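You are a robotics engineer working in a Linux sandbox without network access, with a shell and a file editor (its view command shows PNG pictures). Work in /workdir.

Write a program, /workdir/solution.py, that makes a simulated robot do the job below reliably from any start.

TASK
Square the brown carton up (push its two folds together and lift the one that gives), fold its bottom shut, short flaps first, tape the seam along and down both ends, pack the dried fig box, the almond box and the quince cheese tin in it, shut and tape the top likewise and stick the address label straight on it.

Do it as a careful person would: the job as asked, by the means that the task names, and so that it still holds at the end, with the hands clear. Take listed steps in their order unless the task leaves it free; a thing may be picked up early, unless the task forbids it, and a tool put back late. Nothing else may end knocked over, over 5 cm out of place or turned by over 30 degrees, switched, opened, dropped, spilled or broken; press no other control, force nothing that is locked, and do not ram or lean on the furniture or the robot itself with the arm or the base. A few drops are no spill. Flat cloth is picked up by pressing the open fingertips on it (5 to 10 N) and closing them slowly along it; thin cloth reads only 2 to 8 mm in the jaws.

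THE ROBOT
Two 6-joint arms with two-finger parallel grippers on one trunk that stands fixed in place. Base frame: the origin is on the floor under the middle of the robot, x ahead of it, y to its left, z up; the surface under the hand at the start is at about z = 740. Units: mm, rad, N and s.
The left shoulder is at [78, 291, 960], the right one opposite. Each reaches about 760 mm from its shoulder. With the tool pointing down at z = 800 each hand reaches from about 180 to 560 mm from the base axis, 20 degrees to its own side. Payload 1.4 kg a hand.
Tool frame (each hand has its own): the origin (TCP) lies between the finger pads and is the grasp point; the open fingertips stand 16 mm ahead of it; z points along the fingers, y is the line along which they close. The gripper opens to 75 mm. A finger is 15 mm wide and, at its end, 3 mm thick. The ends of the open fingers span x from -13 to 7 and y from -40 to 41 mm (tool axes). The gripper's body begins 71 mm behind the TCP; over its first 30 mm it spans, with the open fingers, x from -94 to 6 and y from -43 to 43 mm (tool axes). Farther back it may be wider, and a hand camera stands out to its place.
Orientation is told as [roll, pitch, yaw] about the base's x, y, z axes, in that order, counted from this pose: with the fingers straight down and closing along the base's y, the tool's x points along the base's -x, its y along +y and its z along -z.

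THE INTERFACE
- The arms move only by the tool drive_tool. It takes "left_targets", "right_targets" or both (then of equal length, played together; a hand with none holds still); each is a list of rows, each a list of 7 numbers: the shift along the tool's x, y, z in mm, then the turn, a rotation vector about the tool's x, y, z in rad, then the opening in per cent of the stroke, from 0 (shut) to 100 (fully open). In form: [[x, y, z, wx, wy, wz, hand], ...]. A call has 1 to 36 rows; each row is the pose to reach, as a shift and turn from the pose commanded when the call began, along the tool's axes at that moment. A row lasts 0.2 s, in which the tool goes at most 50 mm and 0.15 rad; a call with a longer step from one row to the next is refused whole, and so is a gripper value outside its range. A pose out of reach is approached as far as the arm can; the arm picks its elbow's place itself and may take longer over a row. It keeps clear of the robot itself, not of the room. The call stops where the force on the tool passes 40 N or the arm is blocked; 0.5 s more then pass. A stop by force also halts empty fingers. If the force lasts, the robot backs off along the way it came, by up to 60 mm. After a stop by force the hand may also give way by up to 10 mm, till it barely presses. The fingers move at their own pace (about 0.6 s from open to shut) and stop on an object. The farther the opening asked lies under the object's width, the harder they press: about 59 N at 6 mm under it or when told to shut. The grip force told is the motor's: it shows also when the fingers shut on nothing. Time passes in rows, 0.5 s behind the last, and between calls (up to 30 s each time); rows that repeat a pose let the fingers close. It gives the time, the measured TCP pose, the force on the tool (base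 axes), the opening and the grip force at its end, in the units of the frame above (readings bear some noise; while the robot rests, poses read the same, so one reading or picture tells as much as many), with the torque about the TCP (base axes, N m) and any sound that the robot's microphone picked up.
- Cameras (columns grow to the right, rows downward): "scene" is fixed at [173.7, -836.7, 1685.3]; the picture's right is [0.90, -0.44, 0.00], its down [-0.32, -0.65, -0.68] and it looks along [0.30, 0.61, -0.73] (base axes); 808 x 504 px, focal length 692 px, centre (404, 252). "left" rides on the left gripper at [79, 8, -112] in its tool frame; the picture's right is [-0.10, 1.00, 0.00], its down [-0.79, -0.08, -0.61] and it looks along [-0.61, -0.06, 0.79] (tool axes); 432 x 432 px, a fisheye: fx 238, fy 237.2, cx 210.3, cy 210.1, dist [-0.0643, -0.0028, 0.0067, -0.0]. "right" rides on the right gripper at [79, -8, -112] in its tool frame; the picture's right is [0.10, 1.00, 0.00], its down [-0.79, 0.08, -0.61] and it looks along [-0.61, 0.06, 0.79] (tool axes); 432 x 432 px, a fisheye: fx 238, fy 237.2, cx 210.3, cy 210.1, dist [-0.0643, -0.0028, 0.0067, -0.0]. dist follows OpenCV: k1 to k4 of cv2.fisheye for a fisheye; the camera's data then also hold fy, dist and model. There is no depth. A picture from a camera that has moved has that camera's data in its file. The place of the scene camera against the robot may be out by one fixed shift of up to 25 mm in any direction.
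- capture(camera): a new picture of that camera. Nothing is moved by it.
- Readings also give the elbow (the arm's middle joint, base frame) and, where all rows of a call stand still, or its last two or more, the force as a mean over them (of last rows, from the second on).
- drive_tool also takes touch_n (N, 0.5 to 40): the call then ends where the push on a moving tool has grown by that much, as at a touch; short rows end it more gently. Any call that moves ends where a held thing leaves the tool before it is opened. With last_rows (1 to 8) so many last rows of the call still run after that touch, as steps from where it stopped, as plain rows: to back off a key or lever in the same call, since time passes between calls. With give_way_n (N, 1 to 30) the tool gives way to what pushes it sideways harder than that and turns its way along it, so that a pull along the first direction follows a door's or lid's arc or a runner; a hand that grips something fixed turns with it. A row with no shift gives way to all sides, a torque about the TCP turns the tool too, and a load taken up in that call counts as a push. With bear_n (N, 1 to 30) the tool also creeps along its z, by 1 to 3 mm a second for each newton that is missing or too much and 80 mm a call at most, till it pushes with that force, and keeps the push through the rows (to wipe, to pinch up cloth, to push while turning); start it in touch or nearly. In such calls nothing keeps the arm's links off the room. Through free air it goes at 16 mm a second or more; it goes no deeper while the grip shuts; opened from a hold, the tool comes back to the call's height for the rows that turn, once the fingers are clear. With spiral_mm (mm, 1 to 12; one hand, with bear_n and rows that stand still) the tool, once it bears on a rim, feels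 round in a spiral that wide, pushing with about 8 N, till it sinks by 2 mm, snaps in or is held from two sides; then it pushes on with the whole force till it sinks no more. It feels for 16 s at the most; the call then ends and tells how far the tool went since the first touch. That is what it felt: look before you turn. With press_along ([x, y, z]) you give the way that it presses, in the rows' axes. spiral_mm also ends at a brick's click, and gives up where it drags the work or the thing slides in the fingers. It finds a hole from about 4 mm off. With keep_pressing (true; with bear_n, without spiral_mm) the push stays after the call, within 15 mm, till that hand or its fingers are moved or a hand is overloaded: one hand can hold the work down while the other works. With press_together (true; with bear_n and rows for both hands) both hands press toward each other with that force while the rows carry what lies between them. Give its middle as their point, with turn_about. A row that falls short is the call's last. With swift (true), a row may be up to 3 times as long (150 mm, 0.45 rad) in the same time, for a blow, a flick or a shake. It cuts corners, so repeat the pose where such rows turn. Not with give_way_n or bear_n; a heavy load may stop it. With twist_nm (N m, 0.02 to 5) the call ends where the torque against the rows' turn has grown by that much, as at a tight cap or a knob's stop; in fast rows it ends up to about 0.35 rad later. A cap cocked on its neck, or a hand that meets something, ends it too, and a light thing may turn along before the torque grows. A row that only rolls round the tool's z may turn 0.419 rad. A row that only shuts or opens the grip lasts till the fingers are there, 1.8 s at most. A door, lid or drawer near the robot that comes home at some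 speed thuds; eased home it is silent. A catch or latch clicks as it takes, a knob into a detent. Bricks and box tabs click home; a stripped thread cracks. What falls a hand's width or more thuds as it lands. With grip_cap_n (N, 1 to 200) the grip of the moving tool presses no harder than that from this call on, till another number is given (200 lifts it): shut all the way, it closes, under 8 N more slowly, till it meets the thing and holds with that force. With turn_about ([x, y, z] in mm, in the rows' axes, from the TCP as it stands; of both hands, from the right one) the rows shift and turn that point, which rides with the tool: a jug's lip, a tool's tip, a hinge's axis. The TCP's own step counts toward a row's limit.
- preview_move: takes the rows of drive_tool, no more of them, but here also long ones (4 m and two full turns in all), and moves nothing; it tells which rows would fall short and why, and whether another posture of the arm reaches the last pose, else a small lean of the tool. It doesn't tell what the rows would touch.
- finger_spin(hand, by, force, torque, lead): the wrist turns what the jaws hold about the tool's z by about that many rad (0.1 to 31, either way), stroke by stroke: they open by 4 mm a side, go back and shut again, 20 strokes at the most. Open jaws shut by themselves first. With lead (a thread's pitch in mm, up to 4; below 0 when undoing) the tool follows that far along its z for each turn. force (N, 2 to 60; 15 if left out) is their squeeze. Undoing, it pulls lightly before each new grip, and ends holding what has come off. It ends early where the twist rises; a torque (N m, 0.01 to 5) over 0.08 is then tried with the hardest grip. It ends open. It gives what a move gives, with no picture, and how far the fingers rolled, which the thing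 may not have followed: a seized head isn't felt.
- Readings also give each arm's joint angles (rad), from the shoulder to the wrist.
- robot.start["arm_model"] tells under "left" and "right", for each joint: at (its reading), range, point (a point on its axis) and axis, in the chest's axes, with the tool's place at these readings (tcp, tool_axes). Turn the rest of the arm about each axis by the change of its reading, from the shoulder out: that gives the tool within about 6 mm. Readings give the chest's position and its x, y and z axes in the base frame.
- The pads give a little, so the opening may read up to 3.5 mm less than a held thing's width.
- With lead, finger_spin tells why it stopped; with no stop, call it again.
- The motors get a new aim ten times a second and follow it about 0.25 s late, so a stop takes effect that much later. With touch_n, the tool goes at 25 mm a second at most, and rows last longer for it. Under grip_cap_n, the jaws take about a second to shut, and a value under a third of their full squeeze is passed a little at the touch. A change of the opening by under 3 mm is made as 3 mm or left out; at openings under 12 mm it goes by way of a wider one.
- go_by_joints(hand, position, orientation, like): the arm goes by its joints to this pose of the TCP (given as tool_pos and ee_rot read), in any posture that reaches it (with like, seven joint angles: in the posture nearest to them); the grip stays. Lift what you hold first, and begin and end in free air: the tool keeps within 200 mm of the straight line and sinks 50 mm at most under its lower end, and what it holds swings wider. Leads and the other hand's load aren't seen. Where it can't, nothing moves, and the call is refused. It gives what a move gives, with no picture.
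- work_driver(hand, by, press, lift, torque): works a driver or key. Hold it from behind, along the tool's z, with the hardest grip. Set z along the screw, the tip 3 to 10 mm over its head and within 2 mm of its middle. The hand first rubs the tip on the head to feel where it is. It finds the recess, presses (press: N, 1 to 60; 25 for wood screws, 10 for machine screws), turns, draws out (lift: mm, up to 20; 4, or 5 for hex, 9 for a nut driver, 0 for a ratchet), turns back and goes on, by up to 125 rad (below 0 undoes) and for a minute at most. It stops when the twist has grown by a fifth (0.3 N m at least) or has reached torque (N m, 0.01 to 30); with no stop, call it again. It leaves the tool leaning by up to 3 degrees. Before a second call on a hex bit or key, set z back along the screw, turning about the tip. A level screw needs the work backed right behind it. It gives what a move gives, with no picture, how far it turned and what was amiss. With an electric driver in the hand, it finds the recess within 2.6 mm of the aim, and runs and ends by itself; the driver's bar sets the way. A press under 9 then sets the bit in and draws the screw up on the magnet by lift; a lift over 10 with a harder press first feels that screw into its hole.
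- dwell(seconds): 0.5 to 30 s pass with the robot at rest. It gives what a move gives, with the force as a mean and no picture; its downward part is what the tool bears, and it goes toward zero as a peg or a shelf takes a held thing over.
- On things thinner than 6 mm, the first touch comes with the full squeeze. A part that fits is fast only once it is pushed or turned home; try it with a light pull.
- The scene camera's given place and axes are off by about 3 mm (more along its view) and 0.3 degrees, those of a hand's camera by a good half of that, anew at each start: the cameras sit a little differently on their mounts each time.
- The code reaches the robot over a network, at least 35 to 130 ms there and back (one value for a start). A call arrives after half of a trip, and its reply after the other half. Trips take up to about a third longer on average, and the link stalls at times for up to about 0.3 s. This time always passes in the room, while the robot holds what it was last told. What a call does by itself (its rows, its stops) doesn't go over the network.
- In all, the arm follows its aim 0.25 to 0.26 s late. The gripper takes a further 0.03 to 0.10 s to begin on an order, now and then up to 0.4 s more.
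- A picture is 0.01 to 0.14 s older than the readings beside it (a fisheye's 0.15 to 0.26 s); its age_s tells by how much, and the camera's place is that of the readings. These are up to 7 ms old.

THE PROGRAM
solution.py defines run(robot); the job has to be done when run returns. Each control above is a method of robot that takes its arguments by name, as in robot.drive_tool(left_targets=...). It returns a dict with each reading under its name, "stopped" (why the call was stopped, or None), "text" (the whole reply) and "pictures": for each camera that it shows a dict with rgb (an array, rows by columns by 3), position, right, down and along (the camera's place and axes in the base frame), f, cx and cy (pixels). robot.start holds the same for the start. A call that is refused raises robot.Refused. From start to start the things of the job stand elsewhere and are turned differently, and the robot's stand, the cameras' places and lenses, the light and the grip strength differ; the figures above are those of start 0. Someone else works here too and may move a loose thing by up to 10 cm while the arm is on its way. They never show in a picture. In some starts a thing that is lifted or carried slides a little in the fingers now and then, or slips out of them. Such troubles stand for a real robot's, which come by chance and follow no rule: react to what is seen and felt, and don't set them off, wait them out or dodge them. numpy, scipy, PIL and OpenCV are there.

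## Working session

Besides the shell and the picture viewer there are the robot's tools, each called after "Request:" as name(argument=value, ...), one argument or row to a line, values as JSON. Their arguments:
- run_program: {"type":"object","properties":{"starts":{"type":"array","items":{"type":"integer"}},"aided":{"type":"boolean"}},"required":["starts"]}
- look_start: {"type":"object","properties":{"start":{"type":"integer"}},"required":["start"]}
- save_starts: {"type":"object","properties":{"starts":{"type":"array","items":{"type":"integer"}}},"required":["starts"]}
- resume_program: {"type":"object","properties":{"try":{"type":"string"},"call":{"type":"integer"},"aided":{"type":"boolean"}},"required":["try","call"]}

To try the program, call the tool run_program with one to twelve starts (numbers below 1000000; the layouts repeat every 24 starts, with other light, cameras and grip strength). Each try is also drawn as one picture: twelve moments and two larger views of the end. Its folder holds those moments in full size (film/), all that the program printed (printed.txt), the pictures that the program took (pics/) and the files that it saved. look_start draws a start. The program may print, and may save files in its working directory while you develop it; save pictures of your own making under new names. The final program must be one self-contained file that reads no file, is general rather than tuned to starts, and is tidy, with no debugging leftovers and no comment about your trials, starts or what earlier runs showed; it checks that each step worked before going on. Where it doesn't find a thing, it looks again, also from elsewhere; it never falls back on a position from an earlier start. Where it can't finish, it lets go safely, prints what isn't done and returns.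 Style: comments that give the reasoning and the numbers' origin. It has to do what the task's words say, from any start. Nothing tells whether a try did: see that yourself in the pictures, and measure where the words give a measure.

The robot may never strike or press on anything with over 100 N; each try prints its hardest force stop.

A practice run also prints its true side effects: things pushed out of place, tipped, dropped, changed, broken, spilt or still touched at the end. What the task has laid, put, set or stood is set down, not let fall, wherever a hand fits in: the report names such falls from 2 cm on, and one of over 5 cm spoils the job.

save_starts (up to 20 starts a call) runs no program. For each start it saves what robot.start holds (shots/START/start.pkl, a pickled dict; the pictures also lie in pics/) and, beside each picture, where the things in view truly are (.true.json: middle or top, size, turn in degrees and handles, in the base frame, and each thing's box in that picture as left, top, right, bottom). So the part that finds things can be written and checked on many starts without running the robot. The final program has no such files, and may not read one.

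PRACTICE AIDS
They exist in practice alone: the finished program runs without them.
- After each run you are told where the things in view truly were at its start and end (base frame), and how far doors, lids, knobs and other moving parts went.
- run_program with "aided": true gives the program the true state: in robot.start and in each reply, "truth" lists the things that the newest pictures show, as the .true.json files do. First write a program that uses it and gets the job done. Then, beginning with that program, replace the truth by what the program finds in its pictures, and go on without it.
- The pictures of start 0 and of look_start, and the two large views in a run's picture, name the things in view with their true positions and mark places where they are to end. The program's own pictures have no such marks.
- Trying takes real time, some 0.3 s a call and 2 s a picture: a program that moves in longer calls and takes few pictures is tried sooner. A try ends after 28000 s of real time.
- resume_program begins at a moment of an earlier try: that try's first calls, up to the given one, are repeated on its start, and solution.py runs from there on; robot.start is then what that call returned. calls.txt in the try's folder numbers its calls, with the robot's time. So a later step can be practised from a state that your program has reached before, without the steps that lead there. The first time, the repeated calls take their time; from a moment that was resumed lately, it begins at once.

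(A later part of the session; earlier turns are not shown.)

```bash
cd /workdir && cat src/a_math.py src/c_model.py
```

```text
import re
from itertools import product

import cv2
import numpy as np
from scipy import ndimage
from scipy.optimize import least_squares
from scipy.spatial.transform import Rotation

# ---------------------------------------------------------------- geometry (mm, rad, N; base frame)

X, Y, Z = np.eye(3)
NOTHING = np.zeros(3)
DEG = np.pi / 180
TABLE = 740.0
DOWN = np.diag([-1.0, 1.0, -1.0])       # tool axes with the fingers straight down
HANDS = ('left', 'right')
SIDE = {'left': 1, 'right': -1}
OTHER = {'left': 'right', 'right': 'left'}


class GiveUp(Exception):
    """A step that cannot be done; the text says which."""


def vec(*a):
    return np.array(a, float)


def norm(v):
    return float(np.linalg.norm(v))


def unit(v):
    return np.asarray(v, float) / np.linalg.norm(v)


def wrap(a, period=2 * np.pi):
    return (a + period / 2) % period - period / 2


def rot(v):
    return cv2.Rodrigues(np.asarray(v, float).reshape(3))[0]


def rotvec(R):
    return Rotation.from_matrix(R).as_rotvec()


def about(axis, angle):
    """Turn about base axis 0, 1 or 2; an array of angles gives an array of matrices."""
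    angle = np.asarray(angle, float)
    R = np.zeros(angle.shape + (3, 3))
    i, j = (axis + 1) % 3, (axis + 2) % 3
    R[..., axis, axis] = 1
    R[..., i, i] = R[..., j, j] = np.cos(angle)
    R[..., j, i] = np.sin(angle)
    R[..., i, j] = -np.sin(angle)
    return R


def Rx(a):
    return about(0, a)


def Ry(a):
    return about(1, a)


def Rz(a):
    return about(2, a)


def heading(v):
    return float(np.arctan2(v[1], v[0]))


def level(a):
    return vec(np.cos(a), np.sin(a), 0)


def axes(z, x):
    """Tool axes with the fingers along z and the camera's side as near to x as can be."""
    z = unit(z)
    x = unit(x - z * np.dot(x, z))
    return np.column_stack([x, np.cross(z, x), z])


# ---------------------------------------------------------------- the arms

# Link lengths and joint ranges, reduced from robot.start["arm_model"]; the right arm mirrors the left.
SHOULDER, UPPER, FORE, FORE_TILT, WRIST = 20.0, 264.0, 252.4, 0.2395, 74.0
WRIST_TO_TCP = vec(44.2, 0, 166)
RANGE = np.array([[-2.583, 3.019], [-1.535, 2.059], [0.035, 3.054], [-1.535, 1.535], [0.035, 3.106], [-2.059, 2.059]])


def mount(hand):
    return vec(60, 300 * SIDE[hand], 960)


def chain(hand, q):
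    """TCP, tool axes, and a point on each joint's axis with that axis. Takes one posture or many."""
    s, q = SIDE[hand], np.moveaxis(np.asarray(q, float), -1, 0)
    A = Rz(-s * q[0])
    B = A @ Ry(q[1] + q[2] + q[3])
    C = B @ Rx(-s * (q[4] - np.pi / 2))
    R = C @ Rz(-s * q[5])
    shoulder = mount(hand) + A[..., 0] * SHOULDER
    elbow = shoulder + (A @ Ry(q[1]))[..., 2] * UPPER
    fore = elbow + (A @ Ry(q[1] + q[2] - FORE_TILT))[..., 2] * FORE
    wrist = fore + B[..., 2] * WRIST
    points = np.stack([0 * wrist + mount(hand), shoulder, elbow, fore, wrist, wrist], -2)
    turns = np.stack([-s * A[..., 2], A[..., 1], A[..., 1], A[..., 1], -s * B[..., 0], -s * C[..., 2]], -2)
    return wrist + R @ WRIST_TO_TCP, R, points, turns


def fk(hand, q):
    return chain(hand, q)[:2]


def ik(hand, p, R):
    """Elbow-up posture for one pose or many, and how far (rad) it keeps from the joints' ends and a straight arm."""
    s = SIDE[hand]
    w = p - R @ WRIST_TO_TCP - mount(hand)
    swing = np.arctan2(w[..., 1], w[..., 0])
    z = np.einsum('...ji,...j->...i', Rz(swing), R[..., 2])
    aside = np.arcsin(np.clip(-z[..., 1], -1, 1))
    pitch = np.arctan2(z[..., 0], z[..., 2])
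    pitch = np.where(pitch < -np.pi / 2, pitch + 2 * np.pi, pitch)
    out = np.hypot(w[..., 0], w[..., 1]) - SHOULDER - WRIST * np.sin(pitch)
    up = w[..., 2] - WRIST * np.cos(pitch)
    far = np.hypot(out, up)
    bend = np.arccos(np.clip((far ** 2 - UPPER ** 2 - FORE ** 2) / (2 * UPPER * FORE), -1, 1))
    q2 = np.arctan2(out, up) - np.arctan2(FORE * np.sin(bend), UPPER + FORE * np.cos(bend))
    q3 = bend + FORE_TILT
    M = np.swapaxes(Rz(swing) @ Ry(pitch) @ Rx(aside), -1, -2) @ R
    q = np.stack([-s * swing, q2, q3, pitch - q2 - q3, np.pi / 2 - s * aside,
                  -s * np.arctan2(M[..., 1, 0], M[..., 0, 0])], -1)
    margin = np.minimum(q - RANGE[:, 0], RANGE[:, 1] - q).min(-1)
    margin = np.minimum(margin, 1.4 - np.abs(aside))        # the wrist is singular at a quarter turn aside
    return q, np.minimum(margin, bend - 0.25 - np.maximum(far - UPPER - FORE, 0) / 100)


def joint_torque(hand, q, force, point):
    """N m at each joint that make the tool push with this force at this point (tool frame)."""
    p, R, points, turns = chain(hand, q)
    return np.einsum('...ij,...j->...i', np.cross(turns, (p + R @ point)[..., None, :] - points), force) / 1000


# ---------------------------------------------------------------- what could collide

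def finger_balls():
    """One finger as balls (x, y from its inner face, z, radius): a fin that widens toward the tool's -x."""
    balls = []
    for z, back, r in ((13.5, -10, 2.2), (8, -15, 2.8), (0, -22, 4), (-10, -31, 5.2), (-21, -43, 6.5),
                       (-33, -62, 8.5), (-44, -85, 9), (-58, -96, 12)):
        count = int(np.clip((6 - back) / (2.4 * r), 2, 4))
        balls += [(x, r, z, r) for x in np.linspace(back + r, 6 - r, count)]
    return np.array(balls)


FINGER = finger_balls()
PALM = np.array([(x, y, -72, 13) for x in (-82, -57, -32, -7) for y in (-30, 0, 30)]      # slide plate
                + [(-44, 0, z, 32) for z in (-105, -130, -160)] + [(-82, 0, -92, 14)]     # motor
                + [(x, 0, -117, 8) for x in (0, 20, 40, 60)] + [(87, 0, -121, 20)])       # camera on its rod


def arm_balls(hand, q, gap, held=None):
    """Centres (..., n, 3) and radii of balls that cover the arm, fingers first; held adds balls in the tool frame."""
    p, R, points, turns = chain(hand, q)
    fingers = FINGER + vec(0, gap / 2, 0, 0)
    tool = np.vstack([fingers, fingers * vec(1, -1, 1, 1), PALM] + ([] if held is None else [held]))
    shoulder, elbow, fore, wrist = (points[..., i, :] for i in range(1, 5))
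    knee = elbow + np.cross((fore - elbow) / FORE, turns[..., 1, :]) * 55      # the forearm is cranked at the elbow
    motor = -SIDE[hand] * turns[..., 4, :]
    links = ([(shoulder + (elbow - shoulder) * t, 45) for t in (0, 0.25, 0.5, 0.75, 1)]
             + [(knee + (fore - knee) * t, 40) for t in (0.1, 0.3, 0.5, 0.7, 0.85, 1)]
             + [((fore + wrist) / 2, 36), (wrist - motor * 55, 38)])
    centres = np.concatenate([p[..., None, :] + np.einsum('...ij,kj->...ki', R, tool[:, :3]),
                              np.stack([c for c, _ in links], -2)], -2)
    return centres, np.r_[tool[:, 3], [r for _, r in links]]


class Box:
    """A block in the room: its middle, its axes as columns, and its full size."""

    def __init__(self, centre, R, size):
        self.centre, self.R, self.half = np.asarray(centre, float), R, np.asarray(size, float) / 2

    def distance(self, points):
        d = np.abs((points - self.centre) @ self.R) - self.half
        return np.linalg.norm(np.maximum(d, 0), axis=-1) + np.minimum(d.max(-1), 0)

    def corners(self):
        signs = np.array([(i, j, k) for i in (-1, 1) for j in (-1, 1) for k in (-1, 1)])
        return self.centre + signs * self.half @ self.R.T


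class Balls:
    """The room that an arm takes up, as an obstacle."""

    def __init__(self, centres, radii):
        self.centres, self.radii = centres.reshape(-1, 3), np.broadcast_to(radii, centres.shape[:-1]).ravel()

    def distance(self, points):
        d2 = (points ** 2).sum(-1)[..., None] + (self.centres ** 2).sum(-1) - 2 * points @ self.centres.T
        return (np.sqrt(np.maximum(d2, 0)) - self.radii).min(-1)


def clear_of(balls, boxes):
    """Least gap between the balls of an arm (one posture or many) and the boxes."""
    centres, radii = balls
    return min([float((b.distance(centres) - radii).min()) for b in boxes], default=1e3)


def apart(a, b):
    """Least gap between two arms, posture by posture."""
    (ca, ra), (cb, rb) = a, b
    d2 = (ca ** 2).sum(-1)[..., :, None] + (cb ** 2).sum(-1)[..., None, :] - 2 * ca @ np.swapaxes(cb, -1, -2)
    return float((np.sqrt(np.maximum(d2, 0)) - ra[:, None] - rb).min())


# ---------------------------------------------------------------- the carton

# Measured in the pictures: length and width, the board, the flaps, and their creases' heights from the middle.
LONG, SHORT, BOARD, FLAP = 210.0, 150.0, 3.6, 75.0
CREASE = {'near': 55.5, 'left': 52.0, 'far': 55.5, 'right': 52.0}
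WALLS = tuple(CREASE)
UP, LOW = 1, -1               # the two ends
SQUARE, FLAT = np.pi / 2, 2 * DEG
LID = 55.5 + BOARD / 2        # from the middle to the outside of the shut long flaps
RIM = 55.5 + FLAP             # from the middle to the edge of the open long flaps


class Carton:
    """Twelve boards. Its axes are the base's when it stands with its long side to the robot; p is its middle.

    skew is the angle at which the far wall has risen over the near one; flaps count inward from open.
    """

    def __init__(self, p, R, skew=SQUARE, flaps=None):
        self.p, self.R, self.skew = np.array(p, float), R, skew
        self.flaps = dict(flaps or {(e, w): 0.0 for e in (UP, LOW) for w in WALLS})

    def but(self, **change):
        return Carton(**{**self.__dict__, **change})

    def moved(self, xy, yaw):
        """The same carton, standing elsewhere."""
        return self.but(p=vec(*xy, self.p[2]), R=Rz(yaw))

    @property
    def yaw(self):
        return heading(self.R[:, 1]) - np.pi / 2

    def place(self, x, y, z):
        return self.p + self.R @ vec(x, y, z)

    def wall(self, name):
        """Middle, direction along it (leftward or away), outward normal and length of a wall."""
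        rise = vec(np.sin(self.skew), -np.cos(self.skew), 0)
        sign = 1 if name in ('far', 'left') else -1
        if name in ('near', 'far'):
            middle, along, out, length = rise * SHORT / 2, Y, X, LONG
        else:
            middle, along, out, length = Y * LONG / 2, rise, np.cross(Z, rise), SHORT
        return self.p + self.R @ (middle + out * BOARD / 2) * sign, self.R @ along, self.R @ out * sign, length

    def on_flap(self, name, angle, radius, lift=0.0, end=UP):
        """A point at this radius from the crease, `lift` off the flap's outer face, with the flap at this angle."""
        middle, _, out, _ = self.wall(name)
        up, c, s = self.R[:, 2] * end, np.cos(angle), np.sin(angle)
        return middle + up * CREASE[name] + (up * c - out * s) * radius + (out * c + up * s) * (lift + BOARD / 2)

    def panels(self):
        """The boards as boxes: first axis away from the carton's middle, second along the wall."""
        boxes = {}
        for name in WALLS:
            middle, along, out, length = self.wall(name)
            boxes[name] = Box(middle, np.column_stack([self.R[:, 2], along, out]), (2 * CREASE[name], length, BOARD))
            for end in (UP, LOW):
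                up, c, s = self.R[:, 2] * end, np.cos(self.flaps[end, name]), np.sin(self.flaps[end, name])
                R = np.column_stack([up * c - out * s, along, out * c + up * s])
                boxes[end, name] = Box(middle + up * CREASE[name] + R[:, 0] * FLAP / 2, R, (FLAP, length - 6, BOARD))
        return boxes

    def boxes(self, without=()):
        return [box for name, box in self.panels().items() if name not in without]

    def bent(self, name, angle):
        return self.but(flaps={**self.flaps, (UP, name): angle})


def standing(xy, yaw, shut_below):
    """A square carton with its upper end open, on its shut bottom or on the edges of its open flaps."""
    flaps = {(e, w): SQUARE * (e == LOW and shut_below) for e in (UP, LOW) for w in WALLS}
    return Carton(vec(*xy, TABLE + (LID if shut_below else RIM)), Rz(yaw), SQUARE, flaps)
```

```bash
cd /workdir && cat src/b_rig.py
```

```text
# ---------------------------------------------------------------- moving the arms

# Measured by reversing each joint in free air: how far it stays behind its command, and its play behind the reading.
DRAG = vec(0.28, 0.62, 0.52, 0.33, 0.48, 0.40) * DEG
PLAY = vec(0.18, 0.03, 0.03, 0.03, 0.06, 0.09) * DEG
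STIFFNESS = vec(80, 80, 80, 10, 10, 10)      # N m/rad, from the give under known loads
TIP = vec(-1, 0, 16)                         # middle of the fingertips, tool frame
OPEN = 75.0
STAND = Box((-50, 0, 600), np.eye(3), (450, 1000, 600))     # the plate that carries the arms


def to(p=None, R=None, gap=None, push=None):
    """A waypoint: TCP, tool axes, opening (mm) and the force to press with; None keeps what was."""
    return [p, R, gap, push]


def tip_at(point, R, spot=TIP, gap=None, push=None):
    """The waypoint that puts a spot of the tool (or of what it holds) on a point."""
    return to(point - R @ spot, R, gap, push)


def backed(way, by, gap=None):
    """The waypoint this far back along the fingers."""
    return to(way[0] - by * way[1][:, 2], way[1], gap)


class Arm:
    """What is known of one arm. All poses but `sent` are true ones, with the reading errors taken out."""

    def __init__(self, hand):
        self.hand = hand
        self.offset, self.shift, self.eye = np.zeros(6), np.zeros(3), np.zeros(6)     # joints, base, camera mount
        self.sense = np.zeros(6)        # the way each joint last moved, -1 to 1
        self.trim = np.zeros(6)         # what is left of the following error
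        self.gap, self.push, self.spot = OPEN, np.zeros(3), TIP
        self.load = None                # weight (N) and its place in the tool frame
        self.held = None                # balls that cover a held thing
        self.width = None               # the opening on a held thing
        self.aim = self.sent = None
        self.unsure = False             # a stop has left the robot's command only roughly known

    def empty(self):
        self.load = self.held = self.width = None
        self.spot = TIP

    def joints(self, p, R):
        return ik(self.hand, p - self.shift, R)[0]

    def pose(self, q):
        p, R = fk(self.hand, q)
        return p + self.shift, R

    def reach(self, p, R, push=None):
        """Margin (rad) to the joints' ends. They hold for the command, and so with the lead for a push."""
        q, margin = ik(self.hand, p - self.shift, R)
        if np.min(margin) < -0.1:
            return -1.0
        q = q - self.offset
        if push is not None:
            q = q + joint_torque(self.hand, q, push, self.spot) / STIFFNESS
        return float(np.min(ik(self.hand, *fk(self.hand, q))[1]))

    def balls(self, q, gap=None):
        gap = self.gap if gap is None else gap
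        centres, radii = arm_balls(self.hand, q, max(gap, self.width or 0), self.held)
        return centres + self.shift, radii

    def lead(self, q, sense, push):
        """How far the command has to lie beyond a true posture: reading error, friction, load and wanted push."""
        torque = joint_torque(self.hand, q, push, self.spot)
        if self.load is not None:
            torque = torque + joint_torque(self.hand, q, self.load[0] * Z, self.load[1])
        return (DRAG + PLAY) * sense + torque / STIFFNESS + self.trim - self.offset


class Rig:
    """Both arms, driven in true poses, and the things that free moves keep away from."""

    def __init__(self, robot):
        self.robot, self.reply = robot, robot.start
        self.carton, self.things = None, {}
        self.arm = {h: Arm(h) for h in HANDS}
        self.rng = np.random.default_rng(0)
        for h in HANDS:
            self.arm[h].sent = self.arm[h].aim = self.read(h)

    def read(self, hand):
        roll, pitch, yaw = self.reply[hand + '_ee_rot']
        return vec(*self.reply[hand + '_tool_pos']), Rz(yaw) @ Ry(pitch) @ Rx(roll) @ DOWN

    def posture(self, hand):
        arm = self.arm[hand]
        return ik(hand, *self.read(hand))[0] + arm.offset - PLAY * arm.sense

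    def at(self, hand):
        return self.arm[hand].pose(self.posture(hand))

    def point(self, hand, spot=TIP):
        p, R = self.at(hand)
        return p + R @ spot

    def opening(self, hand):
        return self.reply[hand + '_grip_width']

    def wait(self, seconds):
        self.reply = self.robot.dwell(seconds=seconds)

    def grip(self, hand, gap, cap=200):
        self.reply = self.robot.drive_tool(**{hand + '_targets': [[0, 0, 0, 0, 0, 0, gap / OPEN * 100]]},
                                           grip_cap_n=cap)
        self.arm[hand].gap = gap

    def steps(self, ways, speed, turn):
        """Cuts the waypoints of one or both hands into rows that keep in step."""
        rows = {h: [] for h in ways}
        last = {h: [*self.arm[h].aim, self.arm[h].gap, self.arm[h].push] for h in ways}
        for i in range(max(map(len, ways.values()))):
            goal = {h: [old if new is None else new for new, old in zip(w[min(i, len(w) - 1)], last[h])]
                    for h, w in ways.items()}
            spin = {h: rotvec(last[h][1].T @ goal[h][1]) for h in ways}
            n = max(int(np.ceil(max(norm(goal[h][0] - last[h][0]) / speed, norm(spin[h]) / turn,
                                    norm(goal[h][3] - last[h][3]) / 2, 1) - 1e-6)) for h in ways)
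            for h in ways:
                a, b = last[h], goal[h]
                rows[h] += [(a[0] + (b[0] - a[0]) * t, a[1] @ rot(spin[h] * t), b[2], a[3] + (b[3] - a[3]) * t)
                            for t in np.arange(1, n + 1) / n]
            last = goal
        return rows

    def go(self, left=None, right=None, speed=25, turn=0.1, hold=0, **options):
        """Straight moves through the waypoints; speed (mm) and turn (rad) are per row. False if it was stopped."""
        ways = {h: w for h, w in zip(HANDS, (left, right)) if w is not None}
        rows = self.steps(ways, speed, turn)
        return self.play({h: r + r[-1:] * hold for h, r in rows.items()}, **options)

    def move(self, hand, *ways, **options):
        return self.go(**{hand: list(ways)}, **options)

    def shift(self, hand, by, **options):
        return self.move(hand, to(self.arm[hand].aim[0] + by), **options)

    def commands(self, rows):
        """Each row with the pose to send for it. Where the lead makes a step too long for a row, it is halved."""
        plan = {h: [] for h in rows}
        state = {h: (self.arm[h].joints(*self.arm[h].aim), self.arm[h].sense, ik(h, *self.arm[h].sent)[0])
                 for h in rows}
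        for i in range(len(next(iter(rows.values())))):
            new, parts = {}, 1
            for h, (before, sense, sent) in state.items():
                q = self.arm[h].joints(*rows[h][i][:2])
                sense = np.clip(sense + (q - before) / (0.15 * DEG), -1, 1)
                new[h] = q, sense, q + self.arm[h].lead(q, sense, rows[h][i][3])
                (p0, R0), (p1, R1) = fk(h, sent), fk(h, new[h][2])
                parts = max(parts, int(np.ceil(max(norm(p1 - p0) / 47, norm(rotvec(R0.T @ R1)) / 0.125))))
            for h in rows:
                plan[h] += [(*fk(h, q), new[h][1], rows[h][i]) for q in np.linspace(state[h][2], new[h][2], parts + 1)[1:]]
            state = new
        return plan

    def play(self, rows, **options):
        plan = self.commands(rows)
        while all(plan.values()):
            targets = {}
            for h in plan:
                p0, R0 = self.arm[h].sent
                targets[h] = np.array([[*R0.T @ (p - p0), *rotvec(R0.T @ R), row[2] / OPEN * 100]
                                       for p, R, _, row in plan[h][:36]])
            # A call ends before it has turned by 1.9 rad, where rotation vectors stop adding up well.
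            turned = np.max([np.linalg.norm(t[:, 3:6], axis=1) for t in targets.values()], 0)
            count = int(np.argmax(np.r_[turned, 9] > 1.9))
            self.reply = self.robot.drive_tool(**{h + '_targets': t[:count].tolist() for h, t in targets.items()},
                                               **options)
            short = [str(text) for key, text in self.reply.items() if 'out of reach' in key]
            stopped = self.reply['stopped'] = self.reply['stopped'] or ' '.join(short)
            row = re.search(r'row (\d+)', stopped or '')
            last = (min(int(row.group(1)), count) if row else count) - 1
            for h in plan:
                arm = self.arm[h]
                start = plan[h][last - 1][:2] if last else arm.sent
                p, R, arm.sense, row = plan[h][last]
                arm.sent, arm.aim, (arm.gap, arm.push) = (p, R), row[:2], row[2:]
                if stopped:
                    self.after_stop(h, start, 'measured one' in stopped)
                plan[h] = plan[h][count:]
            if stopped:
                return False
        return True

    def after_stop(self, hand, start, reset):
        """A stop leaves the command on the row's line as far as the tool got, or puts it on the measured pose."""
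        arm, (p, R) = self.arm[hand], self.read(hand)
        arm.unsure = True
        if reset:
            arm.sent, arm.push = (p, R), np.zeros(3)
        else:
            line, spin = arm.sent[0] - start[0], rotvec(start[1].T @ arm.sent[1])
            got = ((p - start[0]) @ line + 9e4 * rotvec(start[1].T @ R) @ spin) / max(line @ line + 9e4 * spin @ spin, 1e-9)
            arm.sent = start[0] + line * got, start[1] @ rot(spin * np.clip(got, 0, 1))
        q = ik(hand, *arm.sent)[0]
        arm.aim = arm.pose(q - arm.lead(q + arm.offset, arm.sense, arm.push))

    def feel(self, hand):
        """The force with which the hand's spot presses, from how far the soft joints stay behind their aim."""
        arm, q = self.arm[hand], self.posture(hand)
        levers = np.array([joint_torque(hand, q, axis, arm.spot) for axis in (X, Y, Z)]).T / STIFFNESS[:, None]
        return arm.push + np.linalg.lstsq(levers, arm.joints(*arm.aim) - q, rcond=None)[0]

    def settle(self, hand):
        """In free air: takes out what is left of the following error."""
        arm = self.arm[hand]
        arm.trim = np.clip(arm.trim + arm.joints(*arm.aim) - self.posture(hand), -0.1, 0.1)
        self.move(hand, to(), hold=1)

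    def anchor(self, hand):
        """In free air: sets the robot's command to a known pose, as all rows count from it."""
        arm = self.arm[hand]
        self.reply = self.robot.go_by_joints(hand=hand, position=arm.sent[0].tolist(), like=self.reply[hand + '_joint angles'],
                                             orientation=Rotation.from_matrix(arm.sent[1] @ DOWN).as_euler('xyz').tolist())
        arm.unsure = False

    # -- free moves

    def room(self, without=()):
        """The boxes of all things and of the carton's boards, but for the named ones."""
        boxes = [box for name, box in self.things.items() if name not in without]
        return boxes + (self.carton.boxes(without) if self.carton else [])

    def clearance(self, hand, q, boxes, gap=None, other=True):
        """For each posture, the least gap to the table, the stand, the boxes and the other arm."""
        centres, radii = self.arm[hand].balls(q, gap)
        gaps = [centres[..., 2] - radii - TABLE] + [b.distance(centres) - radii for b in boxes]
        least = np.minimum(np.min(gaps, 0).min(-1), (STAND.distance(centres) - radii)[..., :-13].min(-1))
        if other:
            mate = self.arm[OTHER[hand]]
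            c, r = mate.balls(mate.joints(*mate.aim))
            d2 = (centres ** 2).sum(-1)[..., None] + (c ** 2).sum(-1) - 2 * centres @ c.T
            # The robot itself refuses rows that bring these balls within some 20 mm.
            least = np.minimum(least, (np.sqrt(np.maximum(d2, 0)) - r - radii[:, None]).min((-1, -2)) - 20)
        return least

    def judge(self, hand, ways, boxes, gap=None, other=True):
        """Least joint margin (rad) and least gap (mm) over a list of waypoints."""
        p, R = np.array([w[0] for w in ways]), np.array([w[1] for w in ways])
        arm = self.arm[hand]
        reach = arm.reach(p, R, np.array([NOTHING if w[3] is None else w[3] for w in ways]))
        if reach < 0:
            return reach, -1e3
        return reach, float(self.clearance(hand, arm.joints(p, R), boxes, gap, other).min())

    def choose(self, hand, options, plan, boxes, gap=None, room=8, other=True):
        """The option whose waypoints leave 0.15 rad at the joints and `room` mm around the arm, or come nearest.

        Each option begins with its cost, in shares of these margins; `plan` makes the waypoints of the rest.
        Returns the share that is reached, and the option.
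        """
        best = -np.inf, -np.inf, None
        for cost, *option in sorted(options, key=lambda o: o[0]):
            if 1 - cost <= best[0]:
                break
            reach, clear = self.judge(hand, plan(*option), boxes, gap, other)
            share = min(reach / 0.15, clear / room, 1)
            if share - cost > best[0]:
                best = share - cost, share, option
        return best[1:]

    def route(self, hand, goal, gap):
        """A path in joint space that keeps 20 mm off everything, or less close to its two ends."""
        arm, boxes = self.arm[hand], self.room()
        start = arm.joints(*arm.aim)
        ends = [(q, float(self.clearance(hand, q, boxes, gap))) for q in (start, goal)]
        reach = min(0.03, arm.reach(*arm.aim) - 1e-3, arm.reach(*arm.pose(goal)) - 1e-3)

        def free(a, b):
            q = np.linspace(a, b, int(np.abs(b - a).max() / 0.03) + 2)
            need = np.min([np.full(len(q), 20.0)] + [c - 1 + 15 * np.abs(q - e).max(1) for e, c in ends], 0)
            p, R = arm.pose(q)
            return (np.abs(arm.joints(p, R) - q).max() < 1e-3 and arm.reach(p, R) >= reach
                    and bool((self.clearance(hand, q, boxes, gap) >= need).all()))

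        if free(start, goal):
            return [start, goal]
        # Two trees grow toward each other (RRT-connect); the path is then cut short.
        trees = [[(start, None)], [(goal, None)]]
        low, high = np.minimum(start, goal) - 0.7, np.maximum(start, goal) + 0.7
        for attempt in range(2500):
            mine, theirs = trees[attempt % 2], trees[1 - attempt % 2]
            wish = self.rng.uniform(np.maximum(low, RANGE[:, 0]), np.minimum(high, RANGE[:, 1]))
            near = min(mine, key=lambda node: norm(node[0] - wish))
            new = near[0] + (wish - near[0]) * min(1, self.rng.uniform(0.08, 0.6) / norm(wish - near[0]))
            if not free(near[0], new):
                continue
            mine.append((new, near))
            meet = min(theirs, key=lambda node: norm(node[0] - new))
            if free(new, meet[0]):
                break
        else:
            raise GiveUp(f'the {hand} arm finds no free way')
        halves = []
        for node in ((mine[-1], meet) if attempt % 2 == 0 else (meet, mine[-1])):
            halves.append([])
            while node:
                halves[-1].append(node[0])
                node = node[1]
        path = halves[0][::-1] + halves[1]
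        for _ in range(40):
            i, j = sorted(self.rng.integers(0, len(path) - 1, 2))
            a, b = (path[k] + (path[k + 1] - path[k]) * self.rng.random() for k in (i, j))
            if i < j and free(a, b):
                path = path[:i + 1] + [a, b] + path[j + 1:]
        return path

    def travel(self, hand, way, pace=1.0):
        """Takes one hand to a waypoint through free air."""
        arm = self.arm[hand]
        gap = arm.gap if way[2] is None else way[2]
        if arm.reach(way[0], way[1]) < 0.02:
            raise GiveUp(f'the {hand} arm cannot reach {np.round(way[0])}')
        if arm.unsure:
            self.anchor(hand)
        arm.trim = np.zeros(6)
        path = self.route(hand, arm.joints(way[0], way[1]), max(gap, arm.gap))
        fine = np.vstack([np.linspace(a, b, 40) for a, b in zip(path, path[1:])])
        p, R = arm.pose(fine)
        turn = np.linalg.norm(Rotation.from_matrix(np.swapaxes(R[:-1], 1, 2) @ R[1:]).as_rotvec(), axis=1)
        # Rows of 36 mm or 0.11 rad leave room for the lead under the call's limits; the ends are eased.
        cost = np.r_[0, np.cumsum(np.maximum(np.linalg.norm(np.diff(p, axis=0), axis=1) / 36, turn / 0.11))] / pace
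        share = np.r_[0.5, np.ones(max(int(np.ceil(cost[-1] - 1.1)), 0)), 0.6]
        marks = np.cumsum(share) / share.sum() * cost[-1]
        p, R = arm.pose(np.column_stack([np.interp(marks, cost, column) for column in fine.T]))
        if not self.play({hand: [(a, b, gap, np.zeros(3)) for a, b in zip(p, R)]}):
            raise Stopped(f"the {hand} arm was stopped on its way: {self.reply['stopped']}")


class Stopped(GiveUp):
    """A free move that ended early, as when a held thing slips out."""


def view(rig, hand, target, side, distance, gap=OPEN):
    """Takes the hand to where its camera sees the target, from as near to this side and distance as the arm allows."""
    # The fingers fill the lower half of the picture, so the target is put 20 degrees above its middle.
    eye, sight = vec(79, 8 * SIDE[hand], -112), vec(-np.sin(18 * DEG), 0, np.cos(18 * DEG))
    wish = axes(-unit(side), Z + 0.3 * unit(mount(hand) - target) * vec(1, 1, 0))

    def plan(a, b, roll, scale):
        ray = wish @ rot(vec(a, b, 0)) @ Rz(roll)
        R = ray @ axes(sight, X).T
        return [to(target - ray[:, 2] * distance * scale - R @ eye, R, gap)]

    options = [(np.hypot(a, b) / 120 + abs(roll) / 900 + abs(scale - 1), a * DEG, b * DEG, roll * DEG, scale)
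               for a, b, roll, scale in product(range(-45, 46, 15), range(-45, 46, 15), range(-180, 180, 45), (1, 0.8, 1.2))]
    rig.travel(hand, *plan(*rig.choose(hand, options, plan, rig.room(), gap, room=25)[1]))
    rig.wait(0.5)
```

```bash
cd /workdir && cat src/d_eye.py src/e_find.py
```

```text
# ---------------------------------------------------------------- pictures

BINS = 12                     # directions that edges are sorted by
EYE = {h: vec(79, 8 * SIDE[h], -112) for h in HANDS}


class Picture:
    """A hand camera's picture. p and R are the camera's true place and its axes (right, down, along)."""

    def __init__(self, data, arm, q, read, balls):
        self.data, self.hand, self.reading, self.known = data, arm.hand, q - arm.offset, {}
        self.fixing = ((data['position'] - read[0]) @ read[1],
                       read[1].T @ np.column_stack([data['right'], data['down'], data['along']]))
        self.p, self.R = p, R = self.place(arm.offset, arm.shift, arm.eye)
        self.light = cv2.GaussianBlur(data['rgb'].astype(np.float32), (0, 0), 0.8)
        red, green, blue = np.moveaxis(np.log(self.light + 6), -1, 0)
        self.tone = np.log(self.light.mean(2) + 12)
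        self.redness, self.yellowness = red - green, green - blue
        # What the arms hide, and the corners beyond the lens's circle, are left out.
        hidden = np.zeros(self.tone.shape, np.uint8)
        for centre, uv, radius in zip(balls[0] - p, self.project(balls[0]), balls[1]):
            if centre @ R[:, 2] > 0.35 * norm(centre) and norm(centre) > 1.5 * radius + 20:
                cv2.circle(hidden, tuple(uv.astype(int).tolist()), int(data['f'] * (1.3 * radius + 1.5) / norm(centre) + 1), 1, -1)
        v, u = np.indices(hidden.shape)
        self.free = ((cv2.morphologyEx(hidden, cv2.MORPH_CLOSE, np.ones((15, 15))) == 0)
                     & (np.hypot(u - data['cx'], v - data['cy']) < 232))
        self.free[:3] = self.free[-3:] = self.free[:, :3] = self.free[:, -3:] = False

    def place(self, offset, shift, eye):
        """The camera's pose if the joints, the arm's base and the camera's mount are out by this much."""
        p, R = fk(self.hand, self.reading + offset)
        return p + shift + R @ (self.fixing[0] + eye[:3]), R @ rot(eye[3:]) @ self.fixing[1]

    def bend(self, angle):
        return angle * np.polyval([*self.data['dist'][::-1], 1], angle * angle)

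    def project(self, points):
        v, d = (points - self.p) @ self.R, self.data
        aside = np.maximum(np.hypot(v[..., 0], v[..., 1]), 1e-6)
        scale = self.bend(np.arctan2(aside, v[..., 2])) / aside
        return v[..., :2] * scale[..., None] * (d['f'], d['fy']) + (d['cx'], d['cy'])

    def onto(self, uv, height):
        """Where the pixels' rays meet a level plane."""
        d, angles = self.data, np.linspace(0, 1.5, 300)
        xy = (uv - vec(d['cx'], d['cy'])) / (d['f'], d['fy'])
        aside = np.maximum(np.linalg.norm(xy, axis=-1, keepdims=True), 1e-9)
        angle = np.interp(aside, self.bend(angles), angles)
        rays = np.concatenate([xy / aside * np.sin(angle), np.cos(angle)], -1) @ self.R.T
        return self.p + rays * (height - self.p[2]) / np.minimum(rays[..., 2:], -0.05)

    def pixels(self, uv):
        return tuple(np.clip((uv[..., i] + 0.5).astype(int), 0, self.free.shape[1 - i] - 1) for i in (1, 0))

    def shows(self, points):
        return self.free[self.pixels(self.project(points))]

    def mask(self, colour):
        """The limits lie midway between the things' colours, as seen under many lights."""
        a, b, bright = self.redness, self.yellowness, self.light.max(2)
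        brown = (a > 0.05) & (a < 0.62) & (b > 0.17) & self.free
        if colour in ('yellow', 'white'):
            table = np.percentile(bright[brown], 30) if brown.any() else 100
        return self.free & (brown if colour == 'brown' else
                            (a < -0.03) & (b > 0.3) if colour == 'green' else
                            (a > 0.15) & (b < -0.15) if colour == 'purple' else
                            (a > 0.62) & (b > -0.1) & (b < a - 0.2) if colour == 'red' else
                            (a < 0.42) & (b > 0.55 + a) & (bright > 1.25 * table) if colour == 'yellow' else
                            (abs(a) < 0.2) & (abs(b - 0.08) < 0.22) & (bright > 1.15 * table))

    def blobs(self, colour):
        """Outlines of the patches of one colour, the largest first."""
        mask = cv2.morphologyEx(self.mask(colour).astype(np.uint8), cv2.MORPH_CLOSE, np.ones((3, 3)))
        outlines = cv2.findContours(mask, cv2.RETR_EXTERNAL, cv2.CHAIN_APPROX_NONE)[0]
        return sorted((o for o in outlines if cv2.contourArea(o) > 60), key=cv2.contourArea, reverse=True)

    def edges(self, colour):
        """The edge points beside a colour, and for each direction and pixel the nearest of them."""
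        if colour not in self.known:
            self.known[colour] = self.find_edges(colour)
        return self.known[colour]

    def find_edges(self, colour):
        layers = [self.tone] + [0.7 * cv2.GaussianBlur(c, (0, 0), 0.7) for c in (self.redness, 0.5 * self.yellowness)]
        slopes = np.array([[cv2.Sobel(c, cv2.CV_32F, i, 1 - i) / 8 for c in layers] for i in (1, 0)])
        du, dv = np.take_along_axis(slopes, np.hypot(*slopes).argmax(0)[None, None], 1)[:, 0]
        steep = np.hypot(du, dv)
        grain = max(float(np.median(steep[self.mask('brown') | (steep == steep.min())])), 0.005)
        ridge = cv2.Canny((du * 2e4).astype(np.int16), (dv * 2e4).astype(np.int16), 4e4 * grain, 7e4 * grain, L2gradient=True)
        if colour in ('brown', 'yellow'):
            beside = cv2.dilate(self.mask(colour).astype(np.uint8), np.ones((5, 5)))
        else:                 # only the patches' outlines count, not the print on them
            beside = cv2.drawContours(np.zeros_like(ridge), self.blobs(colour), -1, 1, 4)
        v, u = np.nonzero((ridge > 0) & (beside > 0) & self.free)
        across = np.column_stack([du[v, u], dv[v, u]]) / steep[v, u, None]
        before, after = (ndimage.map_coordinates(steep, [v + s * across[:, 1], u + s * across[:, 0]], order=1) for s in (-1, 1))
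        peak = np.clip((after - before) / np.maximum(4 * steep[v, u] - 2 * (before + after), 1e-6), -0.7, 0.7)
        spots = np.vstack([(-1e3, -1e3), np.column_stack([u, v]) + across * peak[:, None]])
        nearest = np.zeros((BINS,) + ridge.shape, np.int32)
        for k in range(BINS):
            members = np.nonzero(abs(wrap(np.arctan2(across[:, 1], across[:, 0]) - k * np.pi / BINS, np.pi)) < 0.33)[0]
            sheet = np.ones_like(ridge)
            sheet[v[members], u[members]] = 0
            labels = cv2.distanceTransformWithLabels(sheet, cv2.DIST_L2, 5, labelType=cv2.DIST_LABEL_PIXEL)[1]
            nearest[k] = np.r_[0, members + 1][labels]
        return spots, nearest

    def misses(self, colour, uv, normal):
        """From each pixel to the nearest edge of its direction: the way across the edge, and the squared distance."""
        spots, nearest = self.edges(colour)
        bins = np.round(np.arctan2(normal[..., 1], normal[..., 0]) * BINS / np.pi).astype(int) % BINS
        way = spots[nearest[(bins, *self.pixels(uv))]] - uv
        across = way[..., 0] * normal[..., 0] + way[..., 1] * normal[..., 1]
        return across, 0.85 * across ** 2 + 0.15 * (way[..., 0] ** 2 + way[..., 1] ** 2)

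    def trace(self, points, tangents):
        """Pixels of edge points, the edges' normals there, and weights that are less for foreshortened edges."""
        uv = self.project(points)
        step = self.project(points + 0.1 * tangents) - uv
        length = np.maximum(np.hypot(step[..., 0], step[..., 1]), 1e-9)
        return uv, step[..., ::-1] * (-1, 1) / length[..., None], np.minimum(length * 2, 1) * self.free[self.pixels(uv)]


def cast(origin, rays, boxes):
    """How far each ray goes till it meets a box, and that face's normal."""
    far, normal = np.full(len(rays), 1e4), np.zeros_like(rays)
    for box in boxes:
        o, d = (origin - box.centre) @ box.R, rays @ box.R + 1e-12
        enter = -o / d - box.half / abs(d)
        t = enter.max(1)
        hit = np.nonzero((t < (-o / d + box.half / abs(d)).min(1)) & (t > 0) & (t < far))[0]
        far[hit], normal[hit] = t[hit], box.R.T[enter[hit].argmax(1)]
    return far, normal


def visible(picture, colour, points, tangents, solids):
    """Which edge points show: those on the outline, and on the carton also where faces meet or overlap."""
    seen = picture.shows(points)
    if not solids:
        return seen
    index = np.nonzero(seen)[0]
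    sight = points[index] - picture.p
    aside = np.cross(sight, tangents[index])
    aside *= 0.5 / np.maximum(np.linalg.norm(aside, axis=1, keepdims=True), 1e-9)
    reach = np.linalg.norm(sight, axis=1)
    (a, face_a), (b, face_b) = (cast(picture.p, (sight + s * aside) / reach[:, None], solids) for s in (1, -1))
    edge = (abs((face_a * face_b).sum(1)) < 0.97) | (abs(a - b) > 5) if colour == 'brown' else abs(a - b) > 1e3
    seen[index] = edge & (abs(np.minimum(a, b) - reach) < 2)
    return seen


def box_shape(boxes):
    """A shape is its edge points, the steps between them, and the solids that hide some of them."""
    points, tangents = [], []
    for box in boxes:
        for axis in np.nonzero(box.half > 5)[0]:
            count = int(box.half[axis] / 3.5)
            ends = box.half * np.roll([(0, 1, 1), (0, 1, -1), (0, -1, 1), (0, -1, -1)], axis, 1) @ box.R.T
            step = box.R[:, axis] * 2 * box.half[axis] / count
            points.append((box.centre + ends[:, None] + np.outer(np.arange(count) + (1 - count) / 2, step)).reshape(-1, 3))
            tangents.append(np.broadcast_to(step, (4 * count, 3)))
    return np.vstack(points), np.vstack(tangents), boxes


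def sweep(picture, colour, shape, pivot, reach, turn, step, count=3):
    """The best few shifts on the table and turns about the pivot, of a grid that goes this far each way."""
    points, tangents, solids = shape
    seen = np.nonzero(visible(picture, colour, points, tangents, solids) | ~picture.shows(points) & (reach > 60))[0]
    seen = seen[::len(seen) // 90 + 1]
    points, tangents = points[seen] - pivot, tangents[seen]
    if len(seen) < 5:
        return [np.zeros(3)]
    line = np.arange(-(reach // step), reach // step + 1) * step
    shifts = np.array([(x, y, 0) for x in line for y in line])
    yaws = np.linspace(-turn, turn, 2 * int(turn * np.linalg.norm(points[:, :2], axis=1).mean() / step / 1.4) + 1)
    blur = 0.6 * step * picture.data['f'] / norm(pivot - picture.p)
    scores = []
    for yaw in yaws * (len(yaws) > 1):
        uv, normal, weight = picture.trace(pivot + points @ Rz(yaw).T + shifts[:, None], tangents @ Rz(yaw).T)
        scores.append((weight * (np.exp(-picture.misses(colour, uv, normal)[1] / (2 * blur ** 2)) - 0.25)).sum(1))
    scores = np.reshape(scores, (len(yaws), len(line), len(line)))
    peaks = np.argwhere(scores == ndimage.maximum_filter(scores, 3))
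    peaks = peaks[np.argsort(-scores[tuple(peaks.T)])[:count]]
    return [vec(line[i], line[j], yaws[k] * (len(yaws) > 1)) for k, i, j in peaks]


def refine(picture, colour, shape, x, spread, blur=4.0, tries=6):
    """Fits the numbers x of shape(x) to the picture's edges; spread is how far each may well be off.

    Returns them with their covariance, the length of edge that was matched, and its share of all that should show.
    """
    x, spread, rng = np.array(x, float), np.asarray(spread, float), np.random.default_rng(0)
    moved = np.zeros(len(x))
    for blurs, count in ((np.geomspace(blur, 0.9, 7), tries), ((1.2, 0.9, 0.7, 0.7), 1)):
        points, tangents, solids = shape(x + moved * spread)
        seen = visible(picture, colour, points, tangents, solids)
        uv, normal, weight = picture.trace(points[seen], tangents[seen])
        slope = np.stack([picture.project(shape(x + (moved + e) * spread)[0][seen]) - uv
                          for e in np.eye(len(x)) * 0.01], -1) * 100
        pull = np.einsum('ni,nik->nk', normal, slope)
        # The boards' double edges can be mistaken for each other, so several nearby guesses are followed down.
        stiffness = np.maximum(np.sqrt((pull ** 2 * weight[:, None]).sum(0) / max(weight.sum(), 1)), 1e-9)
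        steps = rng.normal(size=(count, len(x))) * np.minimum(0.6, blur / 2 / stiffness) * (np.arange(count) > 0)[:, None]
        for width in blurs:
            across, miss = picture.misses(colour, uv + np.einsum('nik,ck->cni', slope, steps), normal)
            match = weight * np.exp(-miss / (2 * width ** 2))
            trust = match / (8 * width ** 2)              # neighbouring points do not err independently
            normals = np.einsum('cn,nj,nk->cjk', trust, pull, pull, optimize=True) + np.eye(len(x))
            steps = steps + np.linalg.solve(normals, ((trust * across) @ pull - moved - steps)[..., None])[..., 0]
        best = np.argmax(match.sum(1) / 8 - ((moved + steps) ** 2).sum(1) / 2)
        moved = moved + steps[best]
    matched = float(weight @ (miss[best] < 1.5))
    return Fit(x + moved * spread, np.linalg.inv(normals[best]) * np.outer(spread, spread), matched,
               matched / max(weight.sum(), 1))


class Fit:
    def __init__(self, x, covariance, matched, share):
        self.x, self.covariance, self.matched, self.share = x, covariance, matched, share
        self.score = matched * (1 - 0.3 / max(share, 1e-3))      # three edge points in ten match by chance


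# ---------------------------------------------------------------- finding things

GOODS = {'fig': vec(100, 52, 36), 'almond': vec(85, 50, 34), 'tin': vec(52, 52, 44)}
LABEL = vec(114, 76, 0.2)


def ring(radius, height, count=36):
    out = Rz(np.arange(count) * 2 * np.pi / count)
    return out[..., 0] * radius + Z * height, out[..., 1] * radius * 2 * np.pi / count, []


def lines(*corners):
    """The edge points of a run of straight lines."""
    legs = [(a, b, int(norm(b - a) / 7)) for a, b in zip(corners, corners[1:])]
    return (np.vstack([a + np.outer((np.arange(n) + 0.5) / n, b - a) for a, b, n in legs]),
            np.vstack([np.tile((b - a) / n, (n, 1)) for a, b, n in legs]), [])


def solid(centre, size):
    return box_shape([Box(centre, np.eye(3), size)])


def joined(*shapes):
    points, tangents, solids = zip(*shapes)
    return np.vstack(points), np.vstack(tangents), sum(solids, [])


def placed(shape, p, R):
    return p + shape[0] @ R.T, shape[1] @ R.T, [Box(p + R @ b.centre, R @ b.R, 2 * b.half) for b in shape[2]]


class Kind:
    """A thing's colour and outline in its own frame, the height of that frame as it stands, and the room it takes."""

    def __init__(self, colour, shape, height, turn, room):
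        self.colour, self.shape, self.height, self.turn, self.room = colour, shape, TABLE + height, turn, room


# Sizes as measured in the pictures. `turn` is how far each way a thing has to be turned to try all its poses. The
# label's x points from its free end into the feeder; the gun's frame lies in its hub, with x to its front and z up.
KINDS = {
    'fig': Kind('purple', solid(NOTHING, GOODS['fig']), 18, SQUARE, (NOTHING, GOODS['fig'])),
    'almond': Kind('green', solid(NOTHING, GOODS['almond']), 17, SQUARE, (NOTHING, GOODS['almond'])),
    'tin': Kind('yellow', ring(26, 22, 24), 22, 0, (NOTHING, GOODS['tin'])),
    'label': Kind('white', lines(*(LABEL * (x, y, 0) / 2 for x, y in ((1, 1), (1, -1), (-1, -1), (-1, 1), (1, 1)))),
                  75, SQUARE, (vec(14, 0, -36), (144, 120, 78))),
    'gun': Kind('red', joined(ring(37.5, 25), solid(vec(-125, -25, 0), (130, 22, 30))), 29, np.pi,
                (vec(-36.5, -8, 0), (310, 130, 58))),
    'leaflet': Kind('white', lines(vec(45, 210, 90), vec(0, 210, 0), vec(0, -210, 0), vec(45, -210, 90)), 1, 0.7,
                    (vec(97, 0, 132), (194, 420, 266))),
}


class Thing(Box):
    """The room that a thing takes up, with the pose (p, R) of its own frame."""

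    def __init__(self, name, p, R):
        centre, size = KINDS[name].room
        super().__init__(p + R @ centre, R, size)
        self.p, self.yaw = p, heading(R[:, 0])


def fit_thing(picture, name, p, R, spread=(6, 6, 1.5, 0.005, 0.005, 0.12), blur=4.0):
    kind = KINDS[name]
    fit = refine(picture, kind.colour, lambda x: placed(kind.shape, p + x[:3], rot(x[3:]) @ R), np.zeros(6), spread, blur)
    fit.pose = p + fit.x[:3], rot(fit.x[3:]) @ R
    return fit


def guesses(picture, name):
    """Poses of a thing on the table that roughly explain the patches of its colour."""
    kind = KINDS[name]
    if name == 'leaflet':     # it runs into the wall's white, so all of the table's back is searched
        starts = [(vec(750, 0, kind.height), 260, 20)]
    else:
        top = kind.height + kind.shape[0][:, 2].mean()
        patches = [picture.onto(outline[::3, 0], top) for outline in picture.blobs(kind.colour)[:8]]
        starts = [(vec(*patch.mean(0)[:2], kind.height), 15, 5) for patch in patches
                  if 30 < np.ptp(patch, axis=0).max() < 190 and norm(patch.mean(0)[:2]) < 1000][:4]
    return [(p + vec(*x[:2], 0), Rz(x[2])) for p, reach, step in starts
            for x in sweep(picture, kind.colour, placed(kind.shape, p, np.eye(3)), p, reach, kind.turn, step, 2)]


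def locate(pictures, name):
    """The thing where the pictures agree best, or None."""
    kind = KINDS[name]
    fits = [fit_thing(picture, name, *pose) for picture in pictures for pose in guesses(picture, name)]
    fits = sorted((fit for fit in fits if fit.matched > 0.3 * len(kind.shape[0]) / (3 if kind.shape[2] else 1)
                   and fit.share > 0.6), key=lambda fit: -fit.score)
    if not fits:
        return None
    best = max(fits, key=lambda a: sum(b.score for b in fits if norm(a.pose[0] - b.pose[0]) < 15))
    p, yaw = best.pose[0], heading(best.pose[1][:, 0])
    return Thing(name, p, Rz(yaw if name == 'gun' else wrap(yaw, np.pi)))


def lying_flat(xy, yaw):
    """At yaw 0 the fold that gives is on the right, and the flaps of the end UP point to the robot."""
    return Carton(vec(*xy, TABLE + BOARD + SHORT / 2 * np.sin(FLAT)), Rz(yaw) @ Ry(-SQUARE), FLAT)


def fit_carton(picture, c, spread, blur=4.0):
    """spread: shift and turn, then the skew and the four upper flaps if they are to be fitted too."""
    def changed(x):
        x = np.r_[x, np.zeros(11 - len(x))]
        return Carton(c.p + x[:3], rot(x[3:6]) @ c.R, c.skew + x[6],
                      {**c.flaps, **{(UP, w): c.flaps[UP, w] + a for w, a in zip(WALLS, x[7:])}})

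    fit = refine(picture, 'brown', lambda x: box_shape(changed(x).boxes()), np.zeros(len(spread)), spread, blur)
    fit.carton = changed(fit.x)
    return fit


def search_carton(picture, c, reach, turn, step, spread, count=3):
    """The best fit among the poses that a grid around c suggests."""
    grid = sweep(picture, 'brown', box_shape(c.boxes()), c.p, reach, turn, step, count)
    blur = 0.6 * step * picture.data['f'] / norm(c.p - picture.p)
    return max((fit_carton(picture, c.but(p=c.p + vec(*x[:2], 0), R=Rz(x[2]) @ c.R), spread, max(blur, 3)) for x in grid),
               key=lambda fit: fit.score)


# ---------------------------------------------------------------- calibration

# How far the readings are out, as found on the flat carton: joints, the arm's base, the camera's mount. The last
# row is what no such constant explains, and differs from posture to posture.
ERRORS = np.r_[vec(0.8, 0.8, 0.8, 4, 1.8, 1.8) * DEG, [10] * 3, [1.5] * 3, [0.2 * DEG] * 3]
SCATTER = vec(0.1, 0.12, 0.12, 0.2, 0.15, 0.12) * DEG
ROUGH = vec(15, 15, 15, 0.07, 0.07, 0.07)


def flat_fits(pictures):
    """Where the flat carton seems to lie in each picture of one hand, before that hand is calibrated."""
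    middle = lying_flat((450, -60), 0)
    best = None
    for picture in pictures:
        fit = search_carton(picture, middle, 180, np.pi, 18, ROUGH, 4)
        if fit.matched > 150 and fit.share > 0.55:
            best = fit.carton
            break
    if best is None:
        return []
    # Only the slots between its flaps tell one end from the other, so all pictures decide that together.
    twins = [[search_carton(picture, lying_flat(best.p[:2], best.yaw + turn), 50, 0.1, 10, ROUGH, 2) for picture in pictures]
             for turn in (0, np.pi)]
    fits = max(twins, key=lambda fits: sum(max(fit.score, 0) for fit in fits))
    return [(picture, fit) for picture, fit in zip(pictures, fits) if fit.matched > 50 and fit.share > 0.5]


def calibrate(arms, sightings):
    """Finds both arms' reading errors from the flat carton's seeming poses. Returns it, and each picture's misfit."""
    whiten = []
    for picture, fit in sightings:
        _, _, points, turns = chain(picture.hand, picture.reading)
        moves = np.c_[np.cross(turns, fit.carton.p - points), turns].T * SCATTER
        whiten.append(np.linalg.inv(np.linalg.cholesky(
            fit.covariance + moves @ moves.T + np.diag([0.5] * 3 + [3e-6] * 3))))
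    first = max(sightings, key=lambda sighting: sighting[1].score)[1].carton

    def unpack(x):
        errors = {h: np.split(e * ERRORS, (6, 9)) for h, e in zip(HANDS, x[:30].reshape(2, 15))}
        return errors, lying_flat(first.p[:2] + 30 * x[30:32], first.yaw + 0.1 * x[32])

    def misfit(x):
        errors, c = unpack(x)
        rows = []
        for (picture, fit), W in zip(sightings, whiten):
            p, R = picture.place(*errors[picture.hand])
            turn = picture.R @ R.T
            rows.append(W @ np.r_[picture.p + turn @ (c.p - p) - fit.carton.p, cv2.Rodrigues(turn @ c.R @ fit.carton.R.T)[0][:, 0]])
        return np.array(rows)

    x, trust = np.zeros(33), np.ones((len(sightings), 1))
    for _ in range(3):        # a picture that was fitted wrongly loses its weight
        x = least_squares(lambda x: np.r_[(misfit(x) * trust).ravel(), x[:30]], x, max_nfev=4).x
        off = np.sqrt((misfit(x) ** 2).mean(1, keepdims=True))
        trust = 1 / (1 + (off / max(2 * np.median(off), 2)) ** 2)
    errors, c = unpack(x)
    for hand in HANDS:
        arms[hand].offset, arms[hand].shift, arms[hand].eye = errors[hand]
    return c, off[:, 0]
```

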